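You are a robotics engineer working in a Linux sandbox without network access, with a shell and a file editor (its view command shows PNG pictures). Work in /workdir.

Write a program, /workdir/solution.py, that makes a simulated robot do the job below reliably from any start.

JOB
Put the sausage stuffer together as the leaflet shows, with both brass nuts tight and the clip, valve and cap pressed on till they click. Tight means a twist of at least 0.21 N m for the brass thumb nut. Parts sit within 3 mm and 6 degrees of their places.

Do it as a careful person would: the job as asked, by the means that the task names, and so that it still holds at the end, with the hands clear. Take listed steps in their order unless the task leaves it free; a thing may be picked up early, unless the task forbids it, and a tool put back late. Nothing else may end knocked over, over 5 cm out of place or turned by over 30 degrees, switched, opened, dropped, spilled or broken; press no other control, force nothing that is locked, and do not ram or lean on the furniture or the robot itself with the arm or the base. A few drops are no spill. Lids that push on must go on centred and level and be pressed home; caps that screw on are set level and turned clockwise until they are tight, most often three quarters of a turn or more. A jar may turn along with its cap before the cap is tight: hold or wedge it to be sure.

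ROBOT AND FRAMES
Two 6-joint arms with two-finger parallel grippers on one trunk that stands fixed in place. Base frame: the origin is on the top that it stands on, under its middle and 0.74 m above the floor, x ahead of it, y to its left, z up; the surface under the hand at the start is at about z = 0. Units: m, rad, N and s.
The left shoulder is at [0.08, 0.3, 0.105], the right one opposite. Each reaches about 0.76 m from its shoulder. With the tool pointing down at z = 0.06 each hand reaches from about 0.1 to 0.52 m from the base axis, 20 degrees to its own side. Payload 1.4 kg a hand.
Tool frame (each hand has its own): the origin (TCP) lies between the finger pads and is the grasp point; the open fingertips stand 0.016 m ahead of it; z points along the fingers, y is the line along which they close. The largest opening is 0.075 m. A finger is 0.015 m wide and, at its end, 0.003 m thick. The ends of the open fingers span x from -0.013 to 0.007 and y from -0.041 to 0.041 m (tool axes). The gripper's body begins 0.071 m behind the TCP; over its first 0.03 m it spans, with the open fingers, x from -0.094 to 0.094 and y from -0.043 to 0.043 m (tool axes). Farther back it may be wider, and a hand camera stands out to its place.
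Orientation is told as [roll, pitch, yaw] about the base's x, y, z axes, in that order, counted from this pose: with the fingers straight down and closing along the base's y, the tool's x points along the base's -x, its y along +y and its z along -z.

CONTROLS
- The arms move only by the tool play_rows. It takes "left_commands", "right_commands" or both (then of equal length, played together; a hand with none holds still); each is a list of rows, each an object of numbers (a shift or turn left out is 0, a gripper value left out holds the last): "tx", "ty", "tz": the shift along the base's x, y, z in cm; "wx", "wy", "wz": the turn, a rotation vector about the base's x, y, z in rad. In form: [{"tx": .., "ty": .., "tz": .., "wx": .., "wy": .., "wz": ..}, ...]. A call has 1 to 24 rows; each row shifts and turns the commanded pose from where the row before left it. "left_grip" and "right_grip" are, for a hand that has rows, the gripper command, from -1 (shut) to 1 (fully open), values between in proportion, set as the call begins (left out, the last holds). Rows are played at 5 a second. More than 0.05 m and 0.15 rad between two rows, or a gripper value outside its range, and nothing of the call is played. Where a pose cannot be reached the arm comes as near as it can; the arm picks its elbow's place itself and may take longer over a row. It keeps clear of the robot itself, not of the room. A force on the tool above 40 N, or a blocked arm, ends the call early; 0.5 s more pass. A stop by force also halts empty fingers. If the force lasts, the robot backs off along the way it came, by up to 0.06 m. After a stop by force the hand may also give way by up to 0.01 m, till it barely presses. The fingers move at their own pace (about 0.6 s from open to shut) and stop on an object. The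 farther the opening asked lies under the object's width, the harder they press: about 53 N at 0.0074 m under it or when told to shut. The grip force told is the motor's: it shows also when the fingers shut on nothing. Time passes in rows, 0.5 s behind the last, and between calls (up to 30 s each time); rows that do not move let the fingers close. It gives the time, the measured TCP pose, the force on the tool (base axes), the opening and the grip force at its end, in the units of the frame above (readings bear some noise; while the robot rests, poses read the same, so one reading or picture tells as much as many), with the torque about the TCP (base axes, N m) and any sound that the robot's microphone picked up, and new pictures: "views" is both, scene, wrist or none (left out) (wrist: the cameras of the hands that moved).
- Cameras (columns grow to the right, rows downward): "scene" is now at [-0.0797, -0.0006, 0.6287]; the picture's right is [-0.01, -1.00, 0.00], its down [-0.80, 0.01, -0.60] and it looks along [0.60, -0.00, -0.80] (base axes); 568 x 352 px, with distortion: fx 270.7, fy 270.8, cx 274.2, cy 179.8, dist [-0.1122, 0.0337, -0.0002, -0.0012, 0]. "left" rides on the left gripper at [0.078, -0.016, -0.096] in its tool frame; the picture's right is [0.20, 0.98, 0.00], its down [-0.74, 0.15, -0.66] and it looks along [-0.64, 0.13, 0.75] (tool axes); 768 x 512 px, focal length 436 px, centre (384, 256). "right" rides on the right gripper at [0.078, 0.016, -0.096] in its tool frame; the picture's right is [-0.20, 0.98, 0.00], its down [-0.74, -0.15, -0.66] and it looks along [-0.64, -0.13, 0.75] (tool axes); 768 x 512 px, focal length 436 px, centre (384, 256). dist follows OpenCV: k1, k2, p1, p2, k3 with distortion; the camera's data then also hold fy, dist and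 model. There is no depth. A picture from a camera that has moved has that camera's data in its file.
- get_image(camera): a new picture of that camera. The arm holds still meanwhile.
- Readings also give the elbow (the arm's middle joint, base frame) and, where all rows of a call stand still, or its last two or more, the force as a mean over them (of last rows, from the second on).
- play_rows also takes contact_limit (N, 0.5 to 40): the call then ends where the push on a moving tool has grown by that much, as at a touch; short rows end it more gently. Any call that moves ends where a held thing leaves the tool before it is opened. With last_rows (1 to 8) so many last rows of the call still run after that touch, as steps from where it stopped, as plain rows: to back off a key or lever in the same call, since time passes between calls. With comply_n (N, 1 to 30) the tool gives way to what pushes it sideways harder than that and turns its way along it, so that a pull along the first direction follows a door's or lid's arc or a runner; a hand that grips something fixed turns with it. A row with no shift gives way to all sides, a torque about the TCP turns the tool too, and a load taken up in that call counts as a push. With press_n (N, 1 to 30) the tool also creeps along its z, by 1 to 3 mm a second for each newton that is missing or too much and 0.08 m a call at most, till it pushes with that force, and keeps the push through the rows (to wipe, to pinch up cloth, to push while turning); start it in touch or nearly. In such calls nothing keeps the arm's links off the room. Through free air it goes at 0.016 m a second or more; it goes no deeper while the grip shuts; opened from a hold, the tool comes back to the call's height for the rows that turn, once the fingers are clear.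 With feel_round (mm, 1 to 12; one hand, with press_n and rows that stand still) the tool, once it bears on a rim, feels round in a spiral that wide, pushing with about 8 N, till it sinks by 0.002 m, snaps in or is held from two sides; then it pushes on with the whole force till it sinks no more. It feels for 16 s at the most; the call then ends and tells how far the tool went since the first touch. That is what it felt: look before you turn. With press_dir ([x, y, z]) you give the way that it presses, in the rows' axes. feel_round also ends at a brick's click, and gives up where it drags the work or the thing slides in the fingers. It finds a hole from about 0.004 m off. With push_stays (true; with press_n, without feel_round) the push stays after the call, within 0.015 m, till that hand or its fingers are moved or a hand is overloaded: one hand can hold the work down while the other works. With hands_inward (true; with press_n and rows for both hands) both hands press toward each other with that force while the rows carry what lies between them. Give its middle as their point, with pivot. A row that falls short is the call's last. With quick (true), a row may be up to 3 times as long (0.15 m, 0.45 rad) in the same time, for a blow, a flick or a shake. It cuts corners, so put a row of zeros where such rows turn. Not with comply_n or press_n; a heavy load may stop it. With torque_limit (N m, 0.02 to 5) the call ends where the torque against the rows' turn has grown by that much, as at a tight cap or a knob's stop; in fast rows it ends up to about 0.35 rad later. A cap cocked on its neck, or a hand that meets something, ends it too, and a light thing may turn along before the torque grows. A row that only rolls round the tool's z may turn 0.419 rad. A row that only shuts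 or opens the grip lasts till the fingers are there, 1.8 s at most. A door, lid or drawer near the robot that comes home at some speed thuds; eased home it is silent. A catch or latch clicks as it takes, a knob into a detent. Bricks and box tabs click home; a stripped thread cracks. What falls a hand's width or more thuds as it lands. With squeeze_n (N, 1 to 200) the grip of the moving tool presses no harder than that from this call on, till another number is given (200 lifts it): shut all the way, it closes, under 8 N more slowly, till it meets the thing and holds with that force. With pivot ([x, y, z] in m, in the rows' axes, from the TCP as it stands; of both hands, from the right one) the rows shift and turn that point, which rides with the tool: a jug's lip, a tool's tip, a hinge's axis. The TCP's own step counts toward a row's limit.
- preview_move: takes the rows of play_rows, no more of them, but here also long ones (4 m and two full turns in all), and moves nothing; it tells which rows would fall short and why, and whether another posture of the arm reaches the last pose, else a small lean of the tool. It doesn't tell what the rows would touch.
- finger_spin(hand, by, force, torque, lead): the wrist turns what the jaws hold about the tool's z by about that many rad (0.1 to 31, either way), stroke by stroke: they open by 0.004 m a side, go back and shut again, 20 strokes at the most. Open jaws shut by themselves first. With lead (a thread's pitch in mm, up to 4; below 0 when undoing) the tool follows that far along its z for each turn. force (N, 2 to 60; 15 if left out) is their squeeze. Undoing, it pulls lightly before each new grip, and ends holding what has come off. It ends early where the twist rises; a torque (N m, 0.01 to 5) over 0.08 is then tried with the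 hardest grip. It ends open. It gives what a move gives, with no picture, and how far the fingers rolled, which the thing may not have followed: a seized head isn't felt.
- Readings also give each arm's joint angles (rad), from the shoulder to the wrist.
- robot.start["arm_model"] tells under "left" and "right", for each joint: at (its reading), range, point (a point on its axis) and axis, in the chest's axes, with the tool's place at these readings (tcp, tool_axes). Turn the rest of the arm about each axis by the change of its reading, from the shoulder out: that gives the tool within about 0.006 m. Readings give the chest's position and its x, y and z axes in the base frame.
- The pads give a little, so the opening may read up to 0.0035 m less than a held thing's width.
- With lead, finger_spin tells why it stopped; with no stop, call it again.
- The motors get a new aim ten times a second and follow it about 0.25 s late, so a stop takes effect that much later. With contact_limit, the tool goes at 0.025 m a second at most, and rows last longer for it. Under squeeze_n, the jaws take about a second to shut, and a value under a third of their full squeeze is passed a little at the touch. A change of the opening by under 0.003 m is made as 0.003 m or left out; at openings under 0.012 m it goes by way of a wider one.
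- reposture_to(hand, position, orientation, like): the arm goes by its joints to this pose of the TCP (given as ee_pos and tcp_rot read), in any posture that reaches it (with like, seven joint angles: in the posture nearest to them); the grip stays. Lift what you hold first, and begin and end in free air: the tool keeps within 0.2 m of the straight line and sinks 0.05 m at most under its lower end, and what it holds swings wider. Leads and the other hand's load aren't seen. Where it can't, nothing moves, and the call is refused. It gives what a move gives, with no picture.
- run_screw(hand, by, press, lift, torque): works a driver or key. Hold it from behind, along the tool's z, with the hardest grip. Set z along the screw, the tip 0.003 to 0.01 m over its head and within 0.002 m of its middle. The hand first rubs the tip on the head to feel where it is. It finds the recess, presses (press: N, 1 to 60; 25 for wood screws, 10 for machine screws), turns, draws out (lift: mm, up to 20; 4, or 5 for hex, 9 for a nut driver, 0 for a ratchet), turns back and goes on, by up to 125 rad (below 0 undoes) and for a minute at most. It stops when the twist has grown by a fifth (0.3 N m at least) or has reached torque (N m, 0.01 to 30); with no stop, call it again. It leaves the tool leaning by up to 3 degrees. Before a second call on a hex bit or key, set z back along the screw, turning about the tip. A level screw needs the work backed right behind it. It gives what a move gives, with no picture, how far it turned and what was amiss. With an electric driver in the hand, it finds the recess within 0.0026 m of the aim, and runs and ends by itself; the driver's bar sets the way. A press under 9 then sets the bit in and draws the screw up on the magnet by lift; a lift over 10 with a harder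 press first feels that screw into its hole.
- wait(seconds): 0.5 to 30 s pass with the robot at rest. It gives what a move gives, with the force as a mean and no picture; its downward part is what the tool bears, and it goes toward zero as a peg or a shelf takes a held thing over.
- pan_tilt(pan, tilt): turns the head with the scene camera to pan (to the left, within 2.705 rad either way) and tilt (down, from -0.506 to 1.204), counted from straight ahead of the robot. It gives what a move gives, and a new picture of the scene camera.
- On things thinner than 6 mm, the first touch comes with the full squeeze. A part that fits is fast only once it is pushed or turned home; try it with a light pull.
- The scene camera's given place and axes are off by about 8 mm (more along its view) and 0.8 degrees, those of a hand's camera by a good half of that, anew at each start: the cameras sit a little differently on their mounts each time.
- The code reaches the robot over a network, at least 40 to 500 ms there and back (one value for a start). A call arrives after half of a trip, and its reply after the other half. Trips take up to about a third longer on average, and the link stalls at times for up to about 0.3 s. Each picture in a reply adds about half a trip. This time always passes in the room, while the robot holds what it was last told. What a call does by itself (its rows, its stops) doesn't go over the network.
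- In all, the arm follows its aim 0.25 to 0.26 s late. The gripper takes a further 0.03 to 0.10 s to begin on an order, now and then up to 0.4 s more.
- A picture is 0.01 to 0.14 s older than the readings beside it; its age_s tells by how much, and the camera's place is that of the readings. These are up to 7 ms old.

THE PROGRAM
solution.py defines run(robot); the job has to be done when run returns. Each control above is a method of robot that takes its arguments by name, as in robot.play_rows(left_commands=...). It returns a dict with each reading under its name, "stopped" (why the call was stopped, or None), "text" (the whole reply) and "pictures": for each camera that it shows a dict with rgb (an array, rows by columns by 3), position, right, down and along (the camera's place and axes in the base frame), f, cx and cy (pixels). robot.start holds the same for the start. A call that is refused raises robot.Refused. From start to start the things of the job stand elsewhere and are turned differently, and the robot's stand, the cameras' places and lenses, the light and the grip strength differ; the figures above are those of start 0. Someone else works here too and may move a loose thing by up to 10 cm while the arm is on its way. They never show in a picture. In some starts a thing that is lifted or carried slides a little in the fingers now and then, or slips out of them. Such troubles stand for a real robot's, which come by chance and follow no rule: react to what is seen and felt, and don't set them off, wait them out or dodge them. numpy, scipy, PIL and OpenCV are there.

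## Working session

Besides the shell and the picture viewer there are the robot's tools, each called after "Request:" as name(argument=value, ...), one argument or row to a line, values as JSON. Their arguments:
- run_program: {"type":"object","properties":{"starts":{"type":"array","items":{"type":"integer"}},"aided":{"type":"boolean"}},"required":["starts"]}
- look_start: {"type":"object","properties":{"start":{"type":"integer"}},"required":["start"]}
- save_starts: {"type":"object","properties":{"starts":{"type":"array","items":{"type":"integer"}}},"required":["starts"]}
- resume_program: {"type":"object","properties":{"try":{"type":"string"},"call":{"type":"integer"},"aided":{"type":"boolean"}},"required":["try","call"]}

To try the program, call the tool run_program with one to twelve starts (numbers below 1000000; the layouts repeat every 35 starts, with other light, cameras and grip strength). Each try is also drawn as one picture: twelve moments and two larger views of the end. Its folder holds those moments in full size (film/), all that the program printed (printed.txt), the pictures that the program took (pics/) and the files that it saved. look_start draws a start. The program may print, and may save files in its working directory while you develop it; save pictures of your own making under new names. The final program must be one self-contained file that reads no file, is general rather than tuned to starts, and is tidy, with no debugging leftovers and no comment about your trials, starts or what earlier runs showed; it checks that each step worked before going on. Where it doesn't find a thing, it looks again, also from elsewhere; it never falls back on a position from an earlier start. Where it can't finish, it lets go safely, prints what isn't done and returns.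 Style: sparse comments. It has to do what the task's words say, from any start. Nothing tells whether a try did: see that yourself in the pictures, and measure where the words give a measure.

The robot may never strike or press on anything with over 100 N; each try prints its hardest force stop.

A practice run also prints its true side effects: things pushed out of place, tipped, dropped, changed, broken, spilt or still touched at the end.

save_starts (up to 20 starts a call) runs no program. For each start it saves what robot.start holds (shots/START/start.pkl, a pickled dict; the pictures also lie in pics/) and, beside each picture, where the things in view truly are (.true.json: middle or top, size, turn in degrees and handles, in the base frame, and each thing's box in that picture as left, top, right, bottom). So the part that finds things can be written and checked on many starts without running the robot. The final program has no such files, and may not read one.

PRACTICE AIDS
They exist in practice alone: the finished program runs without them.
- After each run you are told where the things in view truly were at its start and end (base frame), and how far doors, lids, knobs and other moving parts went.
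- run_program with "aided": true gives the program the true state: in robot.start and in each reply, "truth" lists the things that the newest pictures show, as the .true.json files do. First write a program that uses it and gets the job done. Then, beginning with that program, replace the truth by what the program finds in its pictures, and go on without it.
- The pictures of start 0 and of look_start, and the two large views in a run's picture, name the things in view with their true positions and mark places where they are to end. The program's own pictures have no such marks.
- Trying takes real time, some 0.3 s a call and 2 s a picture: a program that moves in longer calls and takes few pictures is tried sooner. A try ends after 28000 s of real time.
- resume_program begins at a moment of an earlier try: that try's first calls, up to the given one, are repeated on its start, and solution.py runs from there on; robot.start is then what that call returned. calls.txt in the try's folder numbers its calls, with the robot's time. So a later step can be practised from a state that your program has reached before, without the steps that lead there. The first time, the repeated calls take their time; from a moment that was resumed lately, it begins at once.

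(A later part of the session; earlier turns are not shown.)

```bash
cd /workdir; cat src/m_handle.py
```

```text
# ---------------------------------------------------------------- handling parts

GENTLY = dict(contact_limit=12)


def travel(world, arm, goal, then=(), **options):
    """Takes a hand to a pose, provided that the robot will let it go on from there as planned."""
    for _ in range(4):
        path = plan_path(world, arm, goal)
        if arm.allowed(path) and (not len(then) or arm.allowed(path[::-1][::len(path) // 16 + 1][::-1] + list(then))):
            stopped = arm.cruise(path, **options)
            world.other(arm).crowded.clear()
            if stopped:
                arm.crowded.append(arm.angles)
                raise Trouble(f'the {arm.name} arm was stopped on its way: {stopped}')
            return
        if world.clearance(arm, np.array([goal, *then]), arm.width, ignore=world.bodies).min() < -5 * MM:
            break
    world.mishaps.append(then[0] if len(then) else goal)
    raise Trouble(f'the {arm.name} arm would meet the robot')


def park(world, arm):
    if norm(arm.angles - PARKED) > 0.2:
        travel(world, arm, forward(arm.side, PARKED))


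def marks_of(body):
    points = body.shape.cloud
    return apply(body.T, points[np.linspace(0, len(points) - 1, 16).astype(int)])


def go_and_see(world, arm, marks, distance, **wishes):
    """Brings an arm's camera to where it shows the marks; False if there is no such place."""
    for _ in range(3):
        view = plan_view(world, arm, marks, distance, **wishes)
        if view is None:
            break
        try:
            travel(world, arm, view)
            return True
        except Trouble as trouble:
            note('no view', trouble)
            arm.crowded.append(inverse(arm.side, view))
    return False


def line_up(world, body, hold, centre):
    """Takes in that the pads have centred a part and turned its faces flat against them."""
    arm, site, across = hold.arm, hold.site, body.local[1, :3]
    rows, misses, widths = [np.r_[across, np.cross(centre, across)]], [-apply(body.local, centre)[1]], [0.3 * MM]
    for direction, half in ((np.cross(site.axis, EZ), site.half_length), (EZ, site.half_height)):
        if half > 2 and body.kind != 'horn' and not site.rough:
            direction = hold.turn[:3, :3] @ direction
            rows.append(np.r_[0, 0, 0, np.cross(direction, across)])
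            misses.append(-direction @ across)
            widths.append(1.2 * DEG)
    rows = np.array(rows) / np.array(widths)[:, None]
    world.belief.absorb(arm.calibration.guess().inverse() @ body.guess(), rows.T @ rows,
                        rows.T @ np.divide(misses, widths))


def take_hold(world, body, hold):
    """Makes a part ride with the hand that has closed on it."""
    arm, centre = hold.arm, apply(hold.turn, np.multiply(hold.site.centre, MM))
    body.origin, body.rivals = body.T if body.parent is None else body.origin, []
    body.put(body.guess(), 0, arm.calibration)
    lever = adjoint(pose(centre, inv(body.local)[:3, :3]))
    body.loosen(lever @ (spread(2, 15) if hold.site.rough else spread((0.5, 2, 0.5), (3, 1.5, 3))) @ lever.T)
    line_up(world, body, hold, centre)
    arm.held, arm.grasped, arm.held_width = body, centre, arm.width
    arm.changed_load()


def check_held(world, arm, shift=1.0, turn=2.5):
    """Looks at the part in a hand, allowing for it having slid between the pads."""
    if arm.empty:
        raise Trouble(f'the {arm.held.kind} has slipped out')
    arm.held.loosen(arm.sliding(shift, turn))
    world.look(arm, arm.held)


def approach_gap(world, arm, tool, opening):
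    way = np.array([backed(tool, d) for d in (0, 0.006, 0.012, 0.02, 0.035)])
    return world.clearance(arm, way, opening).min() + world.daring


def best_opening(world, arm, tool, width):
    """The opening that leaves most room on both sides of the fingers."""
    openings = np.minimum(width + np.array([NARROW, 0.01, 0.014, 0.02, 0.028]), FULL_OPENING)
    return max(openings, key=lambda jaws: min(approach_gap(world, arm, tool, jaws), 7 * MM) - 0.02 * jaws)


def reach_round(world, body, hold, onward):
    """Puts the open fingers round a part, correcting the aim from ever closer looks."""
    arm, planned = hold.arm, body.T @ hold.tool
    park(world, world.other(arm))
    opening = best_opening(world, arm, planned, hold.site.width * MM)
    travel(world, arm, backed(planned, APPROACH), [planned, shifted(planned, onward)], **arm.jaws(opening))
    for distance in (NEAR, 0.012):
        body.loosen(body.upright_spread((0.7, 0.7, 0.1), (0.1, 0.1, 1)))
        if body not in world.look(arm, body):
            raise Missing(body)
        if distance == NEAR and body.parent is None:
            Finder(world, world.latest, arm.camera).review(body)
        goal = body.T @ hold.tool
        note('pick', body.kind, twist_between(planned, goal), 'opening', opening / MM)
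        if (norm(goal[:3, 3] - planned[:3, 3]) > 10 * MM or norm(twist_between(planned, goal)[3:]) > 15 * DEG
                or approach_gap(world, arm, goal, opening) < 0.3 * MM or reach_cost(arm, goal[None], 1) == np.inf):
            raise Trouble(f'the {body.kind} lies otherwise than planned for')
        arm.settle(backed(goal, distance), within=distance / 8, tries=2, **({} if distance == NEAR else GENTLY))
    arm.glide(goal, 0.004, **GENTLY)
    arm.settle(goal, within=1.3 * MM, tries=2, **GENTLY)
    note('at grasp', arm.miss(goal, np.zeros(3)) @ goal[:3, :3] / MM)
    if norm(arm.miss(goal, np.zeros(3))) > 3 * MM:
        world.mishaps.append(goal)
        raise Trouble(f'the fingers did not get round the {body.kind}')
    return opening


def grasp(world, body, hold, onward):
    arm, opening = hold.arm, reach_round(world, body, hold, onward)
    arm.grip(0)
    note('width', arm.width / MM, hold.site.width)
    least = 5 if hold.site.rough else max(hold.site.width - 4.5, 1)
    if not least < arm.width / MM < hold.site.width + 2.5:
        arm.grip(opening)
        raise Trouble(f'the fingers did not close on the {body.kind}')
    take_hold(world, body, hold)


def pick(world, body, hold):
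    arm, lift = hold.arm, lift_for(world, body)
    grasp(world, body, hold, lift)
    stopped = arm.glide(shifted(arm.T, lift), 0.006)
    if stopped:
        raise Trouble(f'the {body.kind} did not come up: {stopped}')
    check_held(world, arm, 0.5, 2)


def best_place(world, arm, rise, *choices):
    """The best pose to put the held part at, from the first of some sets of poses that has any."""
    grip = Grip(inv(arm.held.local)[None], np.array([arm.width]), np.zeros(1))
    for places in (all_alike(arm.held, places) for places in choices):
        row = cheapest(Holds(world, arm, arm.held, grip, places, rise, False))[2]
        if row is not None:
            return places[row]
    raise Trouble(f'the {arm.held.kind} cannot be put there as it is held')


def let_go(world, arm, parent=None):
    """Opens a hand as far as there is room and draws it back."""
    body = arm.held
    body.put(body.guess(), body.upright_spread(0.6, 1.2), parent)
    arm.held = None
    way = np.array([backed(arm.T, d) for d in (0, 0.012, 0.04)])
    openings = np.minimum(arm.width + np.array([0.016, 0.011, 0.007, 0.0045]), FULL_OPENING)
    roomy = [jaws for jaws in openings if world.clearance(arm, way, jaws, ignore=(body,)).min() > 1.5 * MM]
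    arm.grip(roomy[0] if roomy else openings[-1])
    arm.changed_load()
    arm.retreat(way[2], 0.004)


def put_down(world, arm, *choices):
    """Stands the held part on the best of some free places."""
    park(world, world.other(arm))
    body, T = arm.held, best_place(world, arm, 0.03 * EZ, *choices)
    world.mishaps.append(T @ inv(body.local))
    travel(world, arm, shifted(T, 0.03 * EZ) @ inv(body.local))
    check_held(world, arm)
    arm.settle(shifted(T, 0.008 * EZ) @ inv(body.local), within=2 * MM, tries=2, **GENTLY)
    for _ in range(3):
        arm.glide(shifted(T, -0.001 * EZ) @ inv(body.local), 0.003, contact_limit=8)
        note('put down', (body.T - T)[:3, 3] / MM)
        if (abs(body.middle - apply(T, body.shape.mesh.centre)) < (0.01, 0.01, 0.003)).all():
            break
        check_held(world, arm, 2, 4)
    else:
        if body.middle[2] - apply(T, body.shape.mesh.centre)[2] > 0.008:
            raise Trouble(f'something is in the way of the {body.kind}')
    world.mishaps.pop()
    let_go(world, arm)
    rest_on_table(world, body)
    if body not in world.look(arm, body):
        raise Missing(body)


def rest_on_table(world, body):
    """Takes in that a part has settled on the table in the nearest of its resting poses."""
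    up = body.T[2, :3]
    ways = [rest @ turn for rest in body.shape.rests for turn in body.shape.alike]
    rest = max(ways, key=lambda T: T[2, :3] @ up)
    if body.shape.round and abs(rest[2, 2]) < 0.9:
        rest = rest @ pose(R=rz(swing(up * (1, 1, 0), rest[2, :3])[2]))
    fall = swing(body.T[:3, :3] @ rest[2, :3], EZ)
    level, board = turned(body.T, fall, body.middle), world['board']
    on_board = board.known and (abs(apply(inv(board.T), body.middle)) < board.shape.corners.max(0))[:2].all()
    level[2, 3] = rest[2, 3] + 0.01 * (on_board and level[2, 3] - rest[2, 3] > 0.006)
    body.loosen(body.upright_spread((1.5, 1.5, 1), 3) * (1 + norm(fall) / (12 * DEG)) ** 2)
    world.belief.tie(body.guess(), level, body.upright_spread((300, 300, 0.3), (0.4, 0.4, 300)))


def watch(world, arm, step, way):
    """Brings the other hand's camera to where it shows a seat from the side, clear of a hand's way."""
    observer, mouth = world.other(arm), apply(step.seat, step.nose) + step.entry * step.out
    marks = np.r_[marks_of(step.body)[::2], mouth + 0.012 * ALL_ROUND[::3, 0]]
    for berth in (0.045, 0.08):
        if not go_and_see(world, observer, marks, 0.22, unlike=[mouth - arm.camera.T[:3, 3]], subject=step.body,
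                          others=[arm.T, *way], berth=berth):
            break
        if arm.allowed(way):
            return True
        arm.crowded.clear()
    park(world, observer)
    return False


def withdraw(arm, step):
    arm.retreat(shifted(arm.T, max(step.entry + 0.01 - step.height, 0) * step.out), 0.003, contact_limit=15)


class Insertion:
    """Guides a held part onto its seat, watched by both hands' cameras."""

    def __init__(self, world, arm, step):
        self.world, self.arm, self.step, self.body = world, arm, step, step.body
        self.turn = step.turn if step.engaged else inv(step.seat) @ best_place(world, arm, step.rise, step.seat)
        self.watched = False

    def goal(self, height, aside=0):
        return shifted(self.step.seat @ self.turn, height * self.step.out + aside) @ inv(self.body.local)

    @property
    def nose(self):
        return apply(self.body.local @ inv(self.turn), self.step.nose)

    @property
    def home(self):
        if self.step.clicks:
            return self.step.clicked or self.step.seated()
        return self.step.in_line and self.step.height < (12 if self.body.kind == 'nut' else 5) * MM

    def look(self):
        if self.arm.held and self.arm.empty:
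            raise Trouble(f'the {self.body.kind} has slipped out')
        cameras = (self.arm, self.world.other(self.arm))[:1 + self.watched]
        focus = self.body, self.step.parent, *self.world.riders(self.body)
        seen = [self.body in self.world.look(arm, *focus) for arm in cameras]
        note('look', self.step.name, self.step.error())
        return any(seen)

    def unsettle(self):
        for base in self.world.known:
            if self.step.parent.rides_on(base):
                base.loosen(base.upright_spread((0.2, 0.2, 0.03), (0.05, 0.05, 3 if base.kind == 'piston' else 0.3)))

    def touched(self):
        """Looks again, allowing for the arm, the part and the work having given way."""
        self.arm.calibration.bend()
        self.body.loosen(self.arm.sliding(0.3, 1))
        self.unsettle()
        self.look()

    def check_hold(self):
        world, arm, tools = self.world, self.arm, np.array([self.goal(0), self.goal(max(self.step.height, 0))])
        gap = world.clearance(arm, tools, arm.width, others=[forward(-arm.side, PARKED)], taper=30).min()
        if gap < -2.5 * MM or arm.calibration.room(inverse(arm.side, tools)).min() < -0.05:
            raise Trouble(f'the {self.body.kind} has moved too far in the fingers')

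    def hover(self):
        """Brings the part well above its seat, as it may have slid on the way, and the other camera beside it."""
        world, arm, step = self.world, self.arm, self.step
        way = [self.goal(0), backed(self.goal(0), 0.04)]
        if not step.engaged:
            tops = np.array([self.goal(step.entry + height) for height in (0.03, 0.02, 0.012)])
            park(world, world.other(arm))
            roomy = (reach_cost(arm, tops[:, None]) < 1) & (world.clearance(arm, tops, arm.width) > 5 * MM)
            travel(world, arm, tops[np.argmax(roomy | (False, False, True))], way)
        check_held(world, arm)
        self.watched = watch(world, arm, step, way)
        self.look()

    def coax(self, strokes, centre=0):
        """Rubs the nose in a widening spiral over what it has met, till it sinks."""
        arm, step, effort = self.arm, self.step, 3
        sunk = min(step.height, step.entry) - 0.6 * step.dip - 1.5 * MM
        for k in range(strokes):
            goal = self.goal(step.height, centre + 0.17 * MM * k * rot(0.8 * k * step.out) @ step.seat[:3, 0])
            miss = arm.miss(goal, self.nose)
            pull = effort * miss / max(norm(miss), 1 * MM)
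            stopped = arm.lean(arm.calibration.reading_for(goal) + arm.bias, pull - step.bearing * step.out, self.nose)
            note('   rub', k, miss @ step.seat[:3, :3] / MM, effort, step.error(), arm.force @ step.seat[:3, :3])
            if stopped or step.clicked or step.height < sunk:
                break
            effort = np.clip(effort + np.clip(1.5 * arm.miss(goal, self.nose) @ unit(miss) / MM - 0.5, -2, 1.5), 0, 9)
        arm.relax()
        self.touched()
        note('coaxed', k, step.error())

    def enter(self):
        """Lines the part up and lowers it a little way in, feeling for the opening if it misses."""
        arm, step = self.arm, self.step
        for attempt in range(5):
            arm.settle(self.goal(step.entry + 0.007, step.aside), self.nose, 2 * MM, 2, **GENTLY)
            if not self.look():
                self.body.loosen(arm.sliding(4, 8))
                if not self.look():
                    raise Trouble(f'the {self.body.kind} does not show in the hand')
            self.check_hold()
            arm.glide(self.goal(step.entry + 0.003, step.aside), 0.002, **GENTLY)
            self.look()
            stopped = arm.glide(self.goal(step.entry - step.dip - 2 * MM, step.aside / 3), 0.0015, contact_limit=7)
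            self.touched()
            note('probe', bool(stopped), 'in by', (step.entry - step.height) / MM)
            if not (step.engaged or step.clicked):
                self.coax(22 if attempt else 12)
            if step.engaged or step.clicked:
                return
        raise Trouble(f'the {self.body.kind} does not go in')

    def slide(self):
        """Pushes the part lightly toward its seat, coaxing it past what stops it on the way."""
        arm, step, stalls = self.arm, self.step, 0
        while not step.clicked:
            before = step.height
            stopped = arm.glide(self.goal(-1.5 * MM), 0.003, contact_limit=10)
            self.touched()
            note('slid', bool(stopped))
            if self.body.kind == 'nut' or (step.height < 6 * MM if step.push else step.seated()):
                break
            if step.height > before - 2 * MM:
                stalls += 1
                if stalls > (3 if step.height > 8 * MM else 1):
                    break
                self.check_hold()
                self.coax(20, -arm.miss(self.goal(step.height), self.nose) * (stalls == 2))

    def press(self):
        """Pushes harder and harder, up to the step's force or a click."""
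        arm, step, base = self.arm, self.step, self.arm.aim
        if step.clicked or not step.push:
            return
        for force in np.arange(6, 1.4 * step.push, 5):
            stopped = arm.lean(base, -force * step.out, self.nose)
            note('pressed', force, arm.force, step.error())
            if stopped or step.clicked or arm.force @ step.out > step.push:
                break
        arm.relax()
        self.touched()

    def run(self):
        """Gives whether the part is seen, or was heard, to be on its seat once the hand has let go."""
        world, step = self.world, self.step
        self.hover()
        step.tried = True
        for again in (True, False):
            if not step.engaged:
                try:
                    self.enter()
                except Trouble:
                    world.mishaps.append(self.goal(0))
                    withdraw(self.arm, step)
                    raise
            self.slide()
            self.press()
            if self.home or not again:
                break
            withdraw(self.arm, step)
        if not (step.in_line or step.clicked):
            withdraw(self.arm, step)
            raise Trouble(f'the {self.body.kind} has gone beside its seat')
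        let_go(world, self.arm, step.parent)
        self.body.loosen(self.body.upright_spread((0.5, 0.5, 2), 1))
        if step.clicked:
            step.lock()
        self.unsettle()
        if not self.look() and not step.clicked:
            raise Missing(self.body)
        return step.clicked if step.clicks else step.seated()


class Screwing:
    """Turns a nut down its post in strokes about the upright, with the hand leaning as it has to."""

    TURNS = rz(-np.arange(48) * 7.5 * DEG)
    OPENING, SQUEEZE, DRAG, TIGHT = 0.038, 18, 0.17, 0.33

    def __init__(self, world, step):
        self.world, self.step, self.nut = world, step, step.body
        self.arm, self.tools = self.longest_stroke()

    def on_axis(self, height):
        return shifted(self.step.seat, height * self.step.out)

    def longest_stroke(self):
        """The arm and the tool poses, in the seat's frame, of the best clockwise stroke."""
        world, grasps, options = self.world, grasps_of(self.nut.shape, False), []
        leans = np.round(np.arctan2(grasps.poses[:, 1, 2], -grasps.poses[:, 2, 2]) / DEG)
        lowest = placed_balls(grasps.poses, hand_balls(30))[..., 2].min(1)
        for arm, lean in itertools.product(world.arms, np.unique(leans[abs(leans) < 75])):
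            usable = np.flatnonzero((leans == lean) & (lowest > 3 * MM))
            if not len(usable):
                continue
            k = usable[grasps.costs[usable].argmin()]
            tools = pose(R=self.TURNS) @ grasps.poses[k]
            placed, parked = self.on_axis(0) @ tools, [forward(-arm.side, PARKED)]
            good = arm.calibration.room(inverse(arm.side, np.stack([placed, shifted(placed, 0.012 * EZ)]))).min(0) > 0.1
            good &= mishap_cost(world, placed) < 1.5
            if good.any():
                good[good] = world.clearance(arm, placed[good], self.OPENING, ignore=[self.nut], others=parked,
                                             taper=30) > 2 * MM
            runs = ndimage.label(np.tile(good, 2))[0]
            if runs.any():
                run = np.flatnonzero(runs == np.bincount(runs)[1:].argmax() + 1)[:24] % len(tools)
                options.append((len(run) - 0.7 * grasps.costs[k], arm, tools[run]))
                note('stroke option', arm.name, lean, len(run), grasps.costs[k])
        if not options or max(len(option[2]) for option in options) < 5:
            raise Trouble('there is no room to turn the nut')
        return max(options, key=lambda option: option[0])[1:]

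    def progress(self, tools):
        return np.argmin([norm(twist_between(self.arm.T, T)[3:]) for T in tools])

    def swing_to(self, index):
        """Takes the open fingers round the nut to a pose of the stroke."""
        arm, tools = self.arm, self.on_axis(max(self.step.height, 0)) @ self.tools
        way = np.linspace(self.progress(tools), index, abs(self.progress(tools) - index) + 1).astype(int)
        if arm.follow(shifted(tools[way], 1 * MM * EZ), wait=2, rest=1, **arm.jaws(self.OPENING)):
            raise Trouble('the hand was stopped on its way round the nut')
        if norm(arm.miss(tools[index], np.zeros(3))) > 2.5 * MM:
            arm.settle(tools[index], within=2 * MM, tries=2)

    def take(self, squeeze):
        """Grips the nut at the start of a stroke and gives the stroke's poses."""
        self.swing_to(0)
        self.arm.grip(0, squeeze)
        if abs(self.arm.width - 0.0275) > 3 * MM:
            raise Trouble('the fingers did not close on the nut')
        return self.on_axis(max(self.step.height, 0) - 0.5 * MM) @ self.tools

    def twist(self, tools):
        """Turns through some poses and gives the twist that is left standing; None if the turn was cut short."""
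        stopped = self.arm.follow(tools, free=False, rest=3)
        note('turned', self.progress(self.on_axis(0) @ self.tools), 'torque', self.arm.torque, 'force', self.arm.force, 'width', self.arm.width / MM)
        return None if stopped else self.arm.torque @ self.step.out

    def measure(self):
        self.nut.loosen(spread((0.1, 0.1, 1), 0.1))
        self.arm.calibration.bend()
        self.world.look(self.arm, self.nut, self.step.parent)
        note('look', self.step.error(), [t['centre'] + [t['yaw']] for t in DEV['reply'].get('truth', []) if 'nut' in t['name']])

    def run_down(self):
        """Turns with a light grip, which slips when the nut has landed."""
        for count in range(int(12 * len(self.TURNS) / len(self.tools))):
            twist = self.twist(self.take(self.SQUEEZE))
            dragging = twist is None or twist > self.DRAG
            if dragging or count % 2:
                self.measure()
            if self.step.height < (3 if dragging else 1) * MM:
                return
        raise Trouble('the nut does not run down its thread')

    def tighten(self):
        """Turns with the full grip, bit by bit, and lets go while the twist stands."""
        for _ in range(int(3 * len(self.TURNS) / len(self.tools))):
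            tools, firm = self.take(200), 0
            for k in range(1, len(tools), 3):
                twist = self.twist(tools[k:k + 3])
                if twist is None:
                    break
                firm = firm + 1 if twist > self.TIGHT else 0
                if firm == 2:
                    self.arm.grip(self.OPENING)
                    return
        raise Trouble('the nut does not get tight')

    def run(self):
        world, arm, step = self.world, self.arm, self.step
        door = arm.calibration.room(inverse(arm.side, backed(step.seat @ self.tools, APPROACH))).argmax()
        self.nut.put(step.parent.guess() @ (inv(step.parent.T) @ self.on_axis(step.height)), spread(0.5, 0.5), step.parent)
        reach_round(world, self.nut, Hold(arm, self.tools[door], self.nut.shape.sites[0], np.eye(4)), 0 * EZ)
        try:
            self.run_down()
            self.tighten()
        finally:
            self.swing_to(door)
            arm.glide(backed(arm.T, 0.04), 0.006)
        self.measure()
        return step.seated()
```

```bash
cd /workdir; cat src/n_job.py src/g_motion.py
```

```text
# ---------------------------------------------------------------- the job

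ATTEMPTS = 20


def overlook(world, data=None, leniency=0):
    """Checks with the head's camera what has been moved, and looks for the big things."""
    picture = Picture(data or world.call('get_image', camera='scene')['pictures']['scene'])
    world.head.balance(picture)
    for body in world.known:
        if world.vacated(picture, world.head, body):
            world.lose(body)
    scan(world, picture, world.head, leniency)


def look_about(world, arm, *focus, leniency=0):
    found = world.look(arm, *focus)
    for body in set(focus) - found:
        world.lose(body)
    scan(world, world.latest, arm.camera, leniency, found)


def visit(world, marks, distance, **wishes):
    """Shows some marks to the camera of the nearer arm, or else of the other one; gives that arm."""
    def effort(arm):
        return norm(marks.mean(0) - shoulder(arm.side)) + 0.1 * (norm(arm.angles - PARKED) < 0.2)

    for arm in sorted(world.arms, key=effort):
        park(world, world.other(arm))
        if go_and_see(world, arm, marks, distance, **wishes):
            return arm
    return None


def likeliest_spot(world):
    """Where on the table, of all that has not been seen well, a missing part most likely lies."""
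    frame, leaflet = world['frame'], world['leaflet']
    x, y = GROUND[..., 0], GROUND[..., 1] - world.midline
    likely = np.exp(-((x - 0.37) / 0.3) ** 4 - (y / 0.45) ** 4) * (x > 0.07) * (world.relief < TALL_HEIGHT)
    for side in (1, -1):
        likely[norm((GROUND - shoulder(side))[..., :2]) < 0.07] = 0
    for body, middle, size in ((frame, (0, -0.045), (0.09, 0.105)), (leaflet, (0, 0.15), (0.18, 0.15))):
        if body.known:
            likely[(abs(apply(inv(body.T), GROUND)[..., :2] - middle) < size).all(-1)] *= 0.03
    interest = ndimage.gaussian_filter(world.unseen * likely, 5) * (likely > 0.04)
    for body in world.bodies:
        bumps = [weight * np.exp(-(norm(GROUND - spot) / 0.06) ** 2) for spot, weight in body.glimpses
                 if not body.known and not any(other.covers(spot) for other in world.known)]
        interest += np.max([0 * likely, *bumps], 0) * np.sqrt(likely)
    for spot, _ in world.searched:
        interest *= 1 - 0.7 * np.exp(-(norm(GROUND - spot) / 0.09) ** 2)
    return GROUND.reshape(-1, 3)[interest.argmax()]


def search(world, leniency):
    dropped = any(body.step.tried and not body.known for body in world.parts[1:])
    at_work = dropped and world['frame'].known and len(world.searched) % 4 == 0
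    spot = apply(world['frame'].T, 0.1 * EZ) if at_work else likeliest_spot(world)
    before = [sight for place, sight in world.searched if norm(place - spot) < 0.1]
    arm = visit(world, spot + 0.06 * ALL_ROUND[::3, 0], 0.3, unlike=before[-2:])
    note('search', spot, arm and arm.name)
    if arm:
        look_about(world, arm, leniency=leniency)
    world.searched.append((spot, spot - arm.camera.T[:3, 3] if arm else -EZ))


def inspect(world, body, leniency=0):
    """Looks at a body from another side, to make plain where and how it lies."""
    body.inspections += 1
    arm = visit(world, marks_of(body), max(0.16 + body.shape.mesh.radius, world.floor + 0.1),
                unlike=body.sights[-4:], subject=body)
    note('inspect', body.kind, arm and arm.name)
    if arm:
        look_about(world, arm, body, leniency=leniency)


def explore(world, wanted, views):
    """Looks about until the wanted bodies have been found and all finds have been confirmed."""
    for count in range(views):
        doubtful = [body for body in world.known if body.doubtful and body.inspections < 3]
        missing, leniency = not all(body.known for body in wanted), np.clip(count / 10 - 1.5, 0, 1)
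        if missing and (not doubtful or count < 8 or count % 3 == 0):
            search(world, leniency)
        elif doubtful:
            inspect(world, min(doubtful, key=lambda body: min(norm(body.middle - a.T[:3, 3]) for a in world.arms)),
                    leniency)
        else:
            break


def anchor(world, arm):
    """Shows the frame to an arm's camera, which tells how far the arm is from its readings."""
    frame, tried = world['frame'], []
    park(world, world.other(arm))
    while frame.known and len(tried) < 4 and go_and_see(world, arm, marks_of(frame), 0.33, unlike=tried, subject=frame):
        tried.append(frame.middle - arm.camera.T[:3, 3])
        if world.measure(world.picture(arm), arm.camera, frame, False):
            look_about(world, arm)
            return


def first_look(world, pictures):
    for arm in world.arms:
        world.find_mount(arm, pictures[arm.name])
    overlook(world, pictures['scene'])


def survey(world):
    """Finds the frame, ties both arms to it and looks for the parts."""
    for arm in world.arms:
        park(world, arm)
    overlook(world)
    explore(world, [world['frame']], 0 if world['frame'].known else 12)
    for arm in world.arms:
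        anchor(world, arm)
    explore(world, world.parts, 45)
    return True


def cramped(world, arm):
    tool = arm.T[None]
    return min(world.clearance(arm, tool, arm.width, arm.load)[0], world.altitude(tool, arm.width, arm.load)[0] / 2) < 0.01


def set_aside(world, arm):
    """Puts the held part on the table, as gently as the hold on it allows."""
    body = arm.held
    if body.step.engaged:
        withdraw(arm, body.step)
    if cramped(world, arm):
        arm.retreat(shifted(arm.T, lift_for(world, body)), 0.005, **GENTLY)
    flat = resting_poses(body.shape, free_spots(world, body), body.shape.rests)
    flat = flat if body.kind in HOLDERS else np.r_[flat, [body.origin]]
    tilted = np.array([way for T in flat for way in ways_to_leave(body, T)])
    put_down(world, arm, flat, tilted, shifted(tilted, 0.015 * EZ), shifted(tilted, 0.04 * EZ))


def clear_hands(world):
    """Leaves both hands empty and off the work, whatever went wrong."""
    for arm in world.arms:
        body, step = arm.held, arm.held and arm.held.step
        if body and arm.empty:
            world.lose(body)
            arm.held = None
        elif body and (step.clicked or step.engaged and step.height < max(step.entry - 0.01, 3 * MM)):
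            let_go(world, arm, step.parent)
        elif body:
            set_aside(world, arm)
        if cramped(world, arm):
            arm.retreat(backed(arm.T, 0.03), **GENTLY)


def insert(world, arm, step):
    """Seats the held part; a round one is tried from other sides before it is given up."""
    for again in (True, True, False):
        try:
            return Insertion(world, arm, step).run()
        except Trouble as trouble:
            note('TROUBLE in hand', trouble)
            if not (again and step.body.shape.round and arm.held) or arm.empty or step.engaged:
                raise


def carry_out(world, step, move, nudge):
    arm = move.hold.arm
    if nudge:
        grasp(world, move.body, move.hold, 0 * EZ)
    else:
        pick(world, move.body, move.hold)
    if move.stopover is None:
        return insert(world, arm, step) and step.body.kind != 'nut'
    put_down(world, arm, move.stopover)
    return False


def advance(world, step):
    """Makes one move toward a step; gives whether the step is done."""
    if step.clicked:
        step.lock()
        return True
    overlook(world)
    explore(world, world.parts, 6)
    explore(world, (step.parent, step.body), 30)
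    for body in (step.parent, step.body):
        if not body.known:
            raise Trouble(f'the {body.kind} is nowhere to be seen')
    if step.body.kind == 'nut' and step.engaged:
        return Screwing(world, step).run()
    if step.tried and step.seated() and not step.clicks:
        step.body.put(step.body.guess(), 0, step.parent)
        return True
    nudge = plan_nudge(world, step.body, step.seat) if step.engaged else None
    move = nudge or plan_move(world, step.body, step.seat, step.rise)
    if move is None:
        if world.daring > 2 * MM:
            world.lose(step.body)
        world.daring = min(world.daring + 1.5 * MM, 3 * MM)
        raise Trouble(f'there is no way to take the {step.name}')
    note('move', move.body.kind, move.hold.arm.name, move.stopover is not None, 'rough' * move.hold.site.rough)
    tool = move.body.T @ move.hold.tool
    try:
        return carry_out(world, step, move, nudge)
    except Trouble:
        world.mishaps.append(tool)
        raise


def persist(world, task, *subject):
    """Goes on with a task, from empty hands and through setbacks, until it says that it is done."""
    setback = None
    for _ in range(ATTEMPTS):
        try:
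            clear_hands(world)
            if task(world, *subject):
                return
        except (Trouble, np.linalg.LinAlgError) as trouble:
            note('TROUBLE', trouble)
            setback = trouble
            if isinstance(trouble, Missing):
                world.lose(trouble.body)
            for body in (step.body for step in subject):
                body.sights, body.inspections = body.sights[-1:], 0
    raise Trouble(setback or 'the part would not stay on its seat')


def do_step(world, step):
    world.step, world.daring, step.body.fitted = step, 0, False
    persist(world, advance, step)
    step.body.fitted = True


def sight_valve(world):
    """Finds from the valve how far the piston was turned while the valve was pressed in."""
    piston, valve, tried = world['piston'], world['valve'], []
    piston.loosen(piston.upright_spread(0.1, (0.1, 0.1, 8)))
    for _ in range(3):
        arm = visit(world, marks_of(valve), 0.18, unlike=tried, subject=valve)
        if arm is None or valve in world.look(arm, piston, valve):
            break
        tried.append(valve.middle - arm.camera.T[:3, 3])
    note('piston', piston.step.error())
    return True


def stand_back(world):
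    for arm in world.arms:
        park(world, arm)
    return True


def assemble(world, steps):
    first_look(world, world.robot.start['pictures'])
    persist(world, survey)
    piston = world['piston']
    for step in steps:
        do_step(world, step)
        if step.parent is piston:
            persist(world, sight_valve)
            if not piston.step.seated():
                do_step(world, piston.step)


def run(robot):
    world = World(robot)
    steps = leaflet_steps(world)
    try:
        assemble(world, steps)
    except Trouble as trouble:
        print(f'Not done, as {trouble}:', ', '.join(step.name for step in steps if not step.body.fitted))
    try:
        persist(world, stand_back)
    except Trouble as trouble:
        print(f'The hands could not be cleared, as {trouble}')


# ---------------------------------------------------------------- moving an arm

TOOL_DOWN = np.diag([-1.0, 1, -1])
ROW_KEYS = ('tx', 'ty', 'tz', 'wx', 'wy', 'wz')
JOINT_WEIGHT = np.array([1.0, 1.0, 0.8, 0.5, 0.45, 0.3])
# By how much each joint trails its aim, how much that varies, and how far a load pulls it off (rad)
FRICTION = np.array([1.0, 2.0, 3.0, 8.5, 5.5, 7.0]) * 1e-3
SCATTER = np.array([1.0, 2.5, 3.0, 3.5, 2.5, 3.0]) * 1e-3
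DROOP = np.array([1, 6, 10, 30, 20, 10]) * 1e-3
STIFFNESS = np.array([250, 300, 300, 30, 22, 12])


class Trouble(Exception):
    pass


class Missing(Trouble):
    def __init__(self, body):
        super().__init__(f'the {body.kind} is not where it was')
        self.body = body


def within_limits(q):
    if np.maximum(LOW - q, q - HIGH).max() > 0.12:
        raise Trouble('a pose is out of reach')
    return np.clip(q, LOW + 0.005, HIGH - 0.005)


class Arm:
    """Drives one soft arm so that its true tool, as calibrated, follows poses in the base frame."""

    def __init__(self, world, name, start):
        self.world, self.name, self.side = world, name, 1 if name == 'left' else -1
        self.calibration = Calibration(world.belief, self.side, inverse(self.side, self.told_pose(start)))
        self.read(start)
        self.told_mount = inv(self.told_pose(start)) @ Picture(start['pictures'][name]).told
        self.camera = Camera(world.belief, self.told_mount, spread(4.5, 0.3), self.calibration)
        self.aim, self.bias, self.doubt = self.q, np.zeros(6), SCATTER ** 2
        self.held, self.grasped, self.held_width = None, None, 0
        self.barred, self.crowded = [], []

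    def told_pose(self, reply):
        roll, pitch, yaw = reply[self.name + '_tcp_rot']
        return pose(reply[self.name + '_ee_pos'], rz(yaw) @ ry(pitch) @ rx(roll) @ TOOL_DOWN)

    def moved_to(self, told):
        self.calibration.moved_to(inverse(self.side, told))

    def read(self, reply):
        self.moved_to(self.told_pose(reply))
        self.width, self.joints = reply[self.name + '_width'], reply[self.name + '_joint angles']
        self.force, self.torque = (np.array(reply[f'{self.name}_ft_{key}']) for key in ('force', 'torque'))

    @property
    def q(self):
        return self.calibration.q

    @property
    def T(self):
        return self.calibration.T

    @property
    def angles(self):
        return inverse(self.side, self.T)

    @property
    def gap_mm(self):
        return round(self.width / MM)

    @property
    def load(self):
        return apply(self.held.local, self.held.shape.cloud) if self.held else None

    @property
    def empty(self):
        return self.width < min(0.45 * self.held_width, 4 * MM)

    def play(self, aims, **options):
        """Sends joint aims as rows; gives the reason if the robot stopped early."""
        poses = [forward(self.side, self.aim)]
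        for q in aims:
            poses += line(poses[-1], forward(self.side, q), 0.048, 0.145)
        for k in range(0, len(poses) - 1, 24):
            reply = self.world.call('play_rows', **self.rows(poses[k:k + 25]), **options)
            stopped = reply['stopped'] or ('a row fell short' if 'out of reach' in reply['text'] else None)
            if stopped:
                self.relax()
                return stopped
        self.aim = aims[-1]
        return None

    def rows(self, poses):
        steps = [np.r_[100 * (B[:3, 3] - A[:3, 3]), rotvec(B[:3, :3] @ A[:3, :3].T)] for A, B in zip(poses, poses[1:])]
        return {self.name + '_commands': [dict(zip(ROW_KEYS, step.round(5).tolist())) for step in steps]}

    def allowed(self, poses):
        """Asks the robot's guard against self-collision about a way, and remembers the posture that it bars."""
        poses = np.array(poses)[np.unique(np.linspace(len(poses) - 1, 0, 24).round().astype(int))]
        aims = within_limits(np.array([self.aim] + [self.calibration.reading_for(T) + self.bias for T in poses]))
        verdict = self.world.call('preview_move', **self.rows(forward(self.side, aims)))['text']
        short = re.search(r'\(row (\d+)', verdict)
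        if short:
            note('barred', self.name, verdict[:200])
            postures = self.crowded if 'other arm' in verdict else self.barred
            postures.append(inverse(self.side, poses[int(short[1]) - 1]))
        return not short

    def command(self, aim):
        """Sets the aim outright; rows only add to what the robot was last told."""
        self.aim = np.clip(aim, LOW + 0.005, HIGH - 0.005)
        T = forward(self.side, self.aim)
        R = T[:3, :3] @ TOOL_DOWN
        angles = np.arctan2(R[2, 1], R[2, 2]), -np.arcsin(R[2, 0]), np.arctan2(R[1, 0], R[0, 0])
        try:
            self.world.call('reposture_to', hand=self.name, position=T[:3, 3].tolist(),
                            orientation=np.array(angles).tolist(), like=self.joints)
        except Trouble as trouble:
            note('RELAX', trouble)
            self.doubt = self.doubt + DROOP ** 2

    def relax(self):
        """Puts the aim, which a stop leaves unknown, where the arm is."""
        self.command(self.q + self.bias)

    def follow(self, poses, **options):
        return self.steer([self.calibration.reading_for(T) for T in poses], **options)

    def cruise(self, path, **options):
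        """Follows a long way and sets the aim anew near its end, as the robot's sum of the rows drifts."""
        if len(path) > 6:
            start, stopped = self.q, self.follow(path[:-3], rest=0, free=False, **options)
            if stopped:
                return stopped
            self.command(self.aim)
            self.doubt, path = self.doubt + (DROOP * min(norm(self.q - start), 0.5)) ** 2, path[-3:]
        return self.follow(path, **options)

    def steer(self, readings, rest=2, wait=0, free=True, **options):
        """Moves through free air, leading each joint by its friction and learning its lasting error."""
        aims, start, last = [], self.q, self.q
        lead = np.clip(self.aim - self.q - self.bias, -FRICTION, FRICTION)
        for q in readings:
            lead = lead + (FRICTION * np.sign(q - last) - lead) * np.minimum(abs(q - last) / 0.001, 1)
            aims.append(within_limits(q + self.bias + lead))
            last = q
        stopped = self.play([self.aim] * wait + aims + aims[-1:] * rest, **options)
        if free and not stopped:
            self.doubt = self.doubt + (0.35 * SCATTER) ** 2 + (DROOP * min(norm(self.q - start), 0.5)) ** 2
            gain = self.doubt / (self.doubt + SCATTER ** 2 + FRICTION ** 2 * (abs(self.q - start) < SCATTER))
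            self.bias += gain * (self.aim - self.q - lead - self.bias)
            self.doubt *= 1 - gain
        return stopped

    def glide(self, goal, step=0.012, **options):
        return self.follow(line(self.T, goal, step), **options)

    def retreat(self, goal, step=0.006, **options):
        """Glides toward a pose as far as the joints allow."""
        way = line(self.T, goal, step)
        room = self.calibration.room(inverse(self.side, np.array(way)))
        count = np.argmax(np.r_[room < min(self.calibration.room(self.angles), -0.03), True])
        return self.follow(way[:count], **options) if count else None

    def miss(self, goal, point):
        return apply(goal, point) - apply(self.T, point)

    def settle(self, goal, point=np.zeros(3), within=0.7 * MM, tries=4, **options):
        for _ in range(tries):
            if norm(self.miss(goal, point)) < within and norm(twist_between(self.T, goal)[3:]) < 0.8 * DEG:
                break
            if self.glide(goal, **options):
                break

    def lean(self, base, force, point):
        """Offsets the aim so that the joints' springs push a point of the tool with a force, and no other way."""
        points, axes, T = chain(self.side, self.q)
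        aim = base + np.cross(axes, apply(T, point) - points[:6]) @ force / STIFFNESS
        return self.play([np.clip(q, LOW + 0.005, HIGH - 0.005) for q in ((self.aim + aim) / 2, aim, aim, aim)])

    def jaws(self, opening, squeeze=200):
        return {'squeeze_n': squeeze, self.name + '_grip': 2 * min(opening / FULL_OPENING, 1) - 1}

    def grip(self, opening, squeeze=200):
        self.play([self.aim], **self.jaws(opening, squeeze))

    def sliding(self, shift, turn):
        """The covariance of the held part's twist if it slides and swings between the pads."""
        lever = adjoint(pose(self.grasped, inv(self.held.local)[:3, :3]))
        return lever @ spread((shift, 0.1, shift), (0.2 * turn, turn, 0.2 * turn)) @ lever.T

    def changed_load(self):
        self.calibration.shake(0.7)
        self.doubt = self.doubt + DROOP ** 2
```

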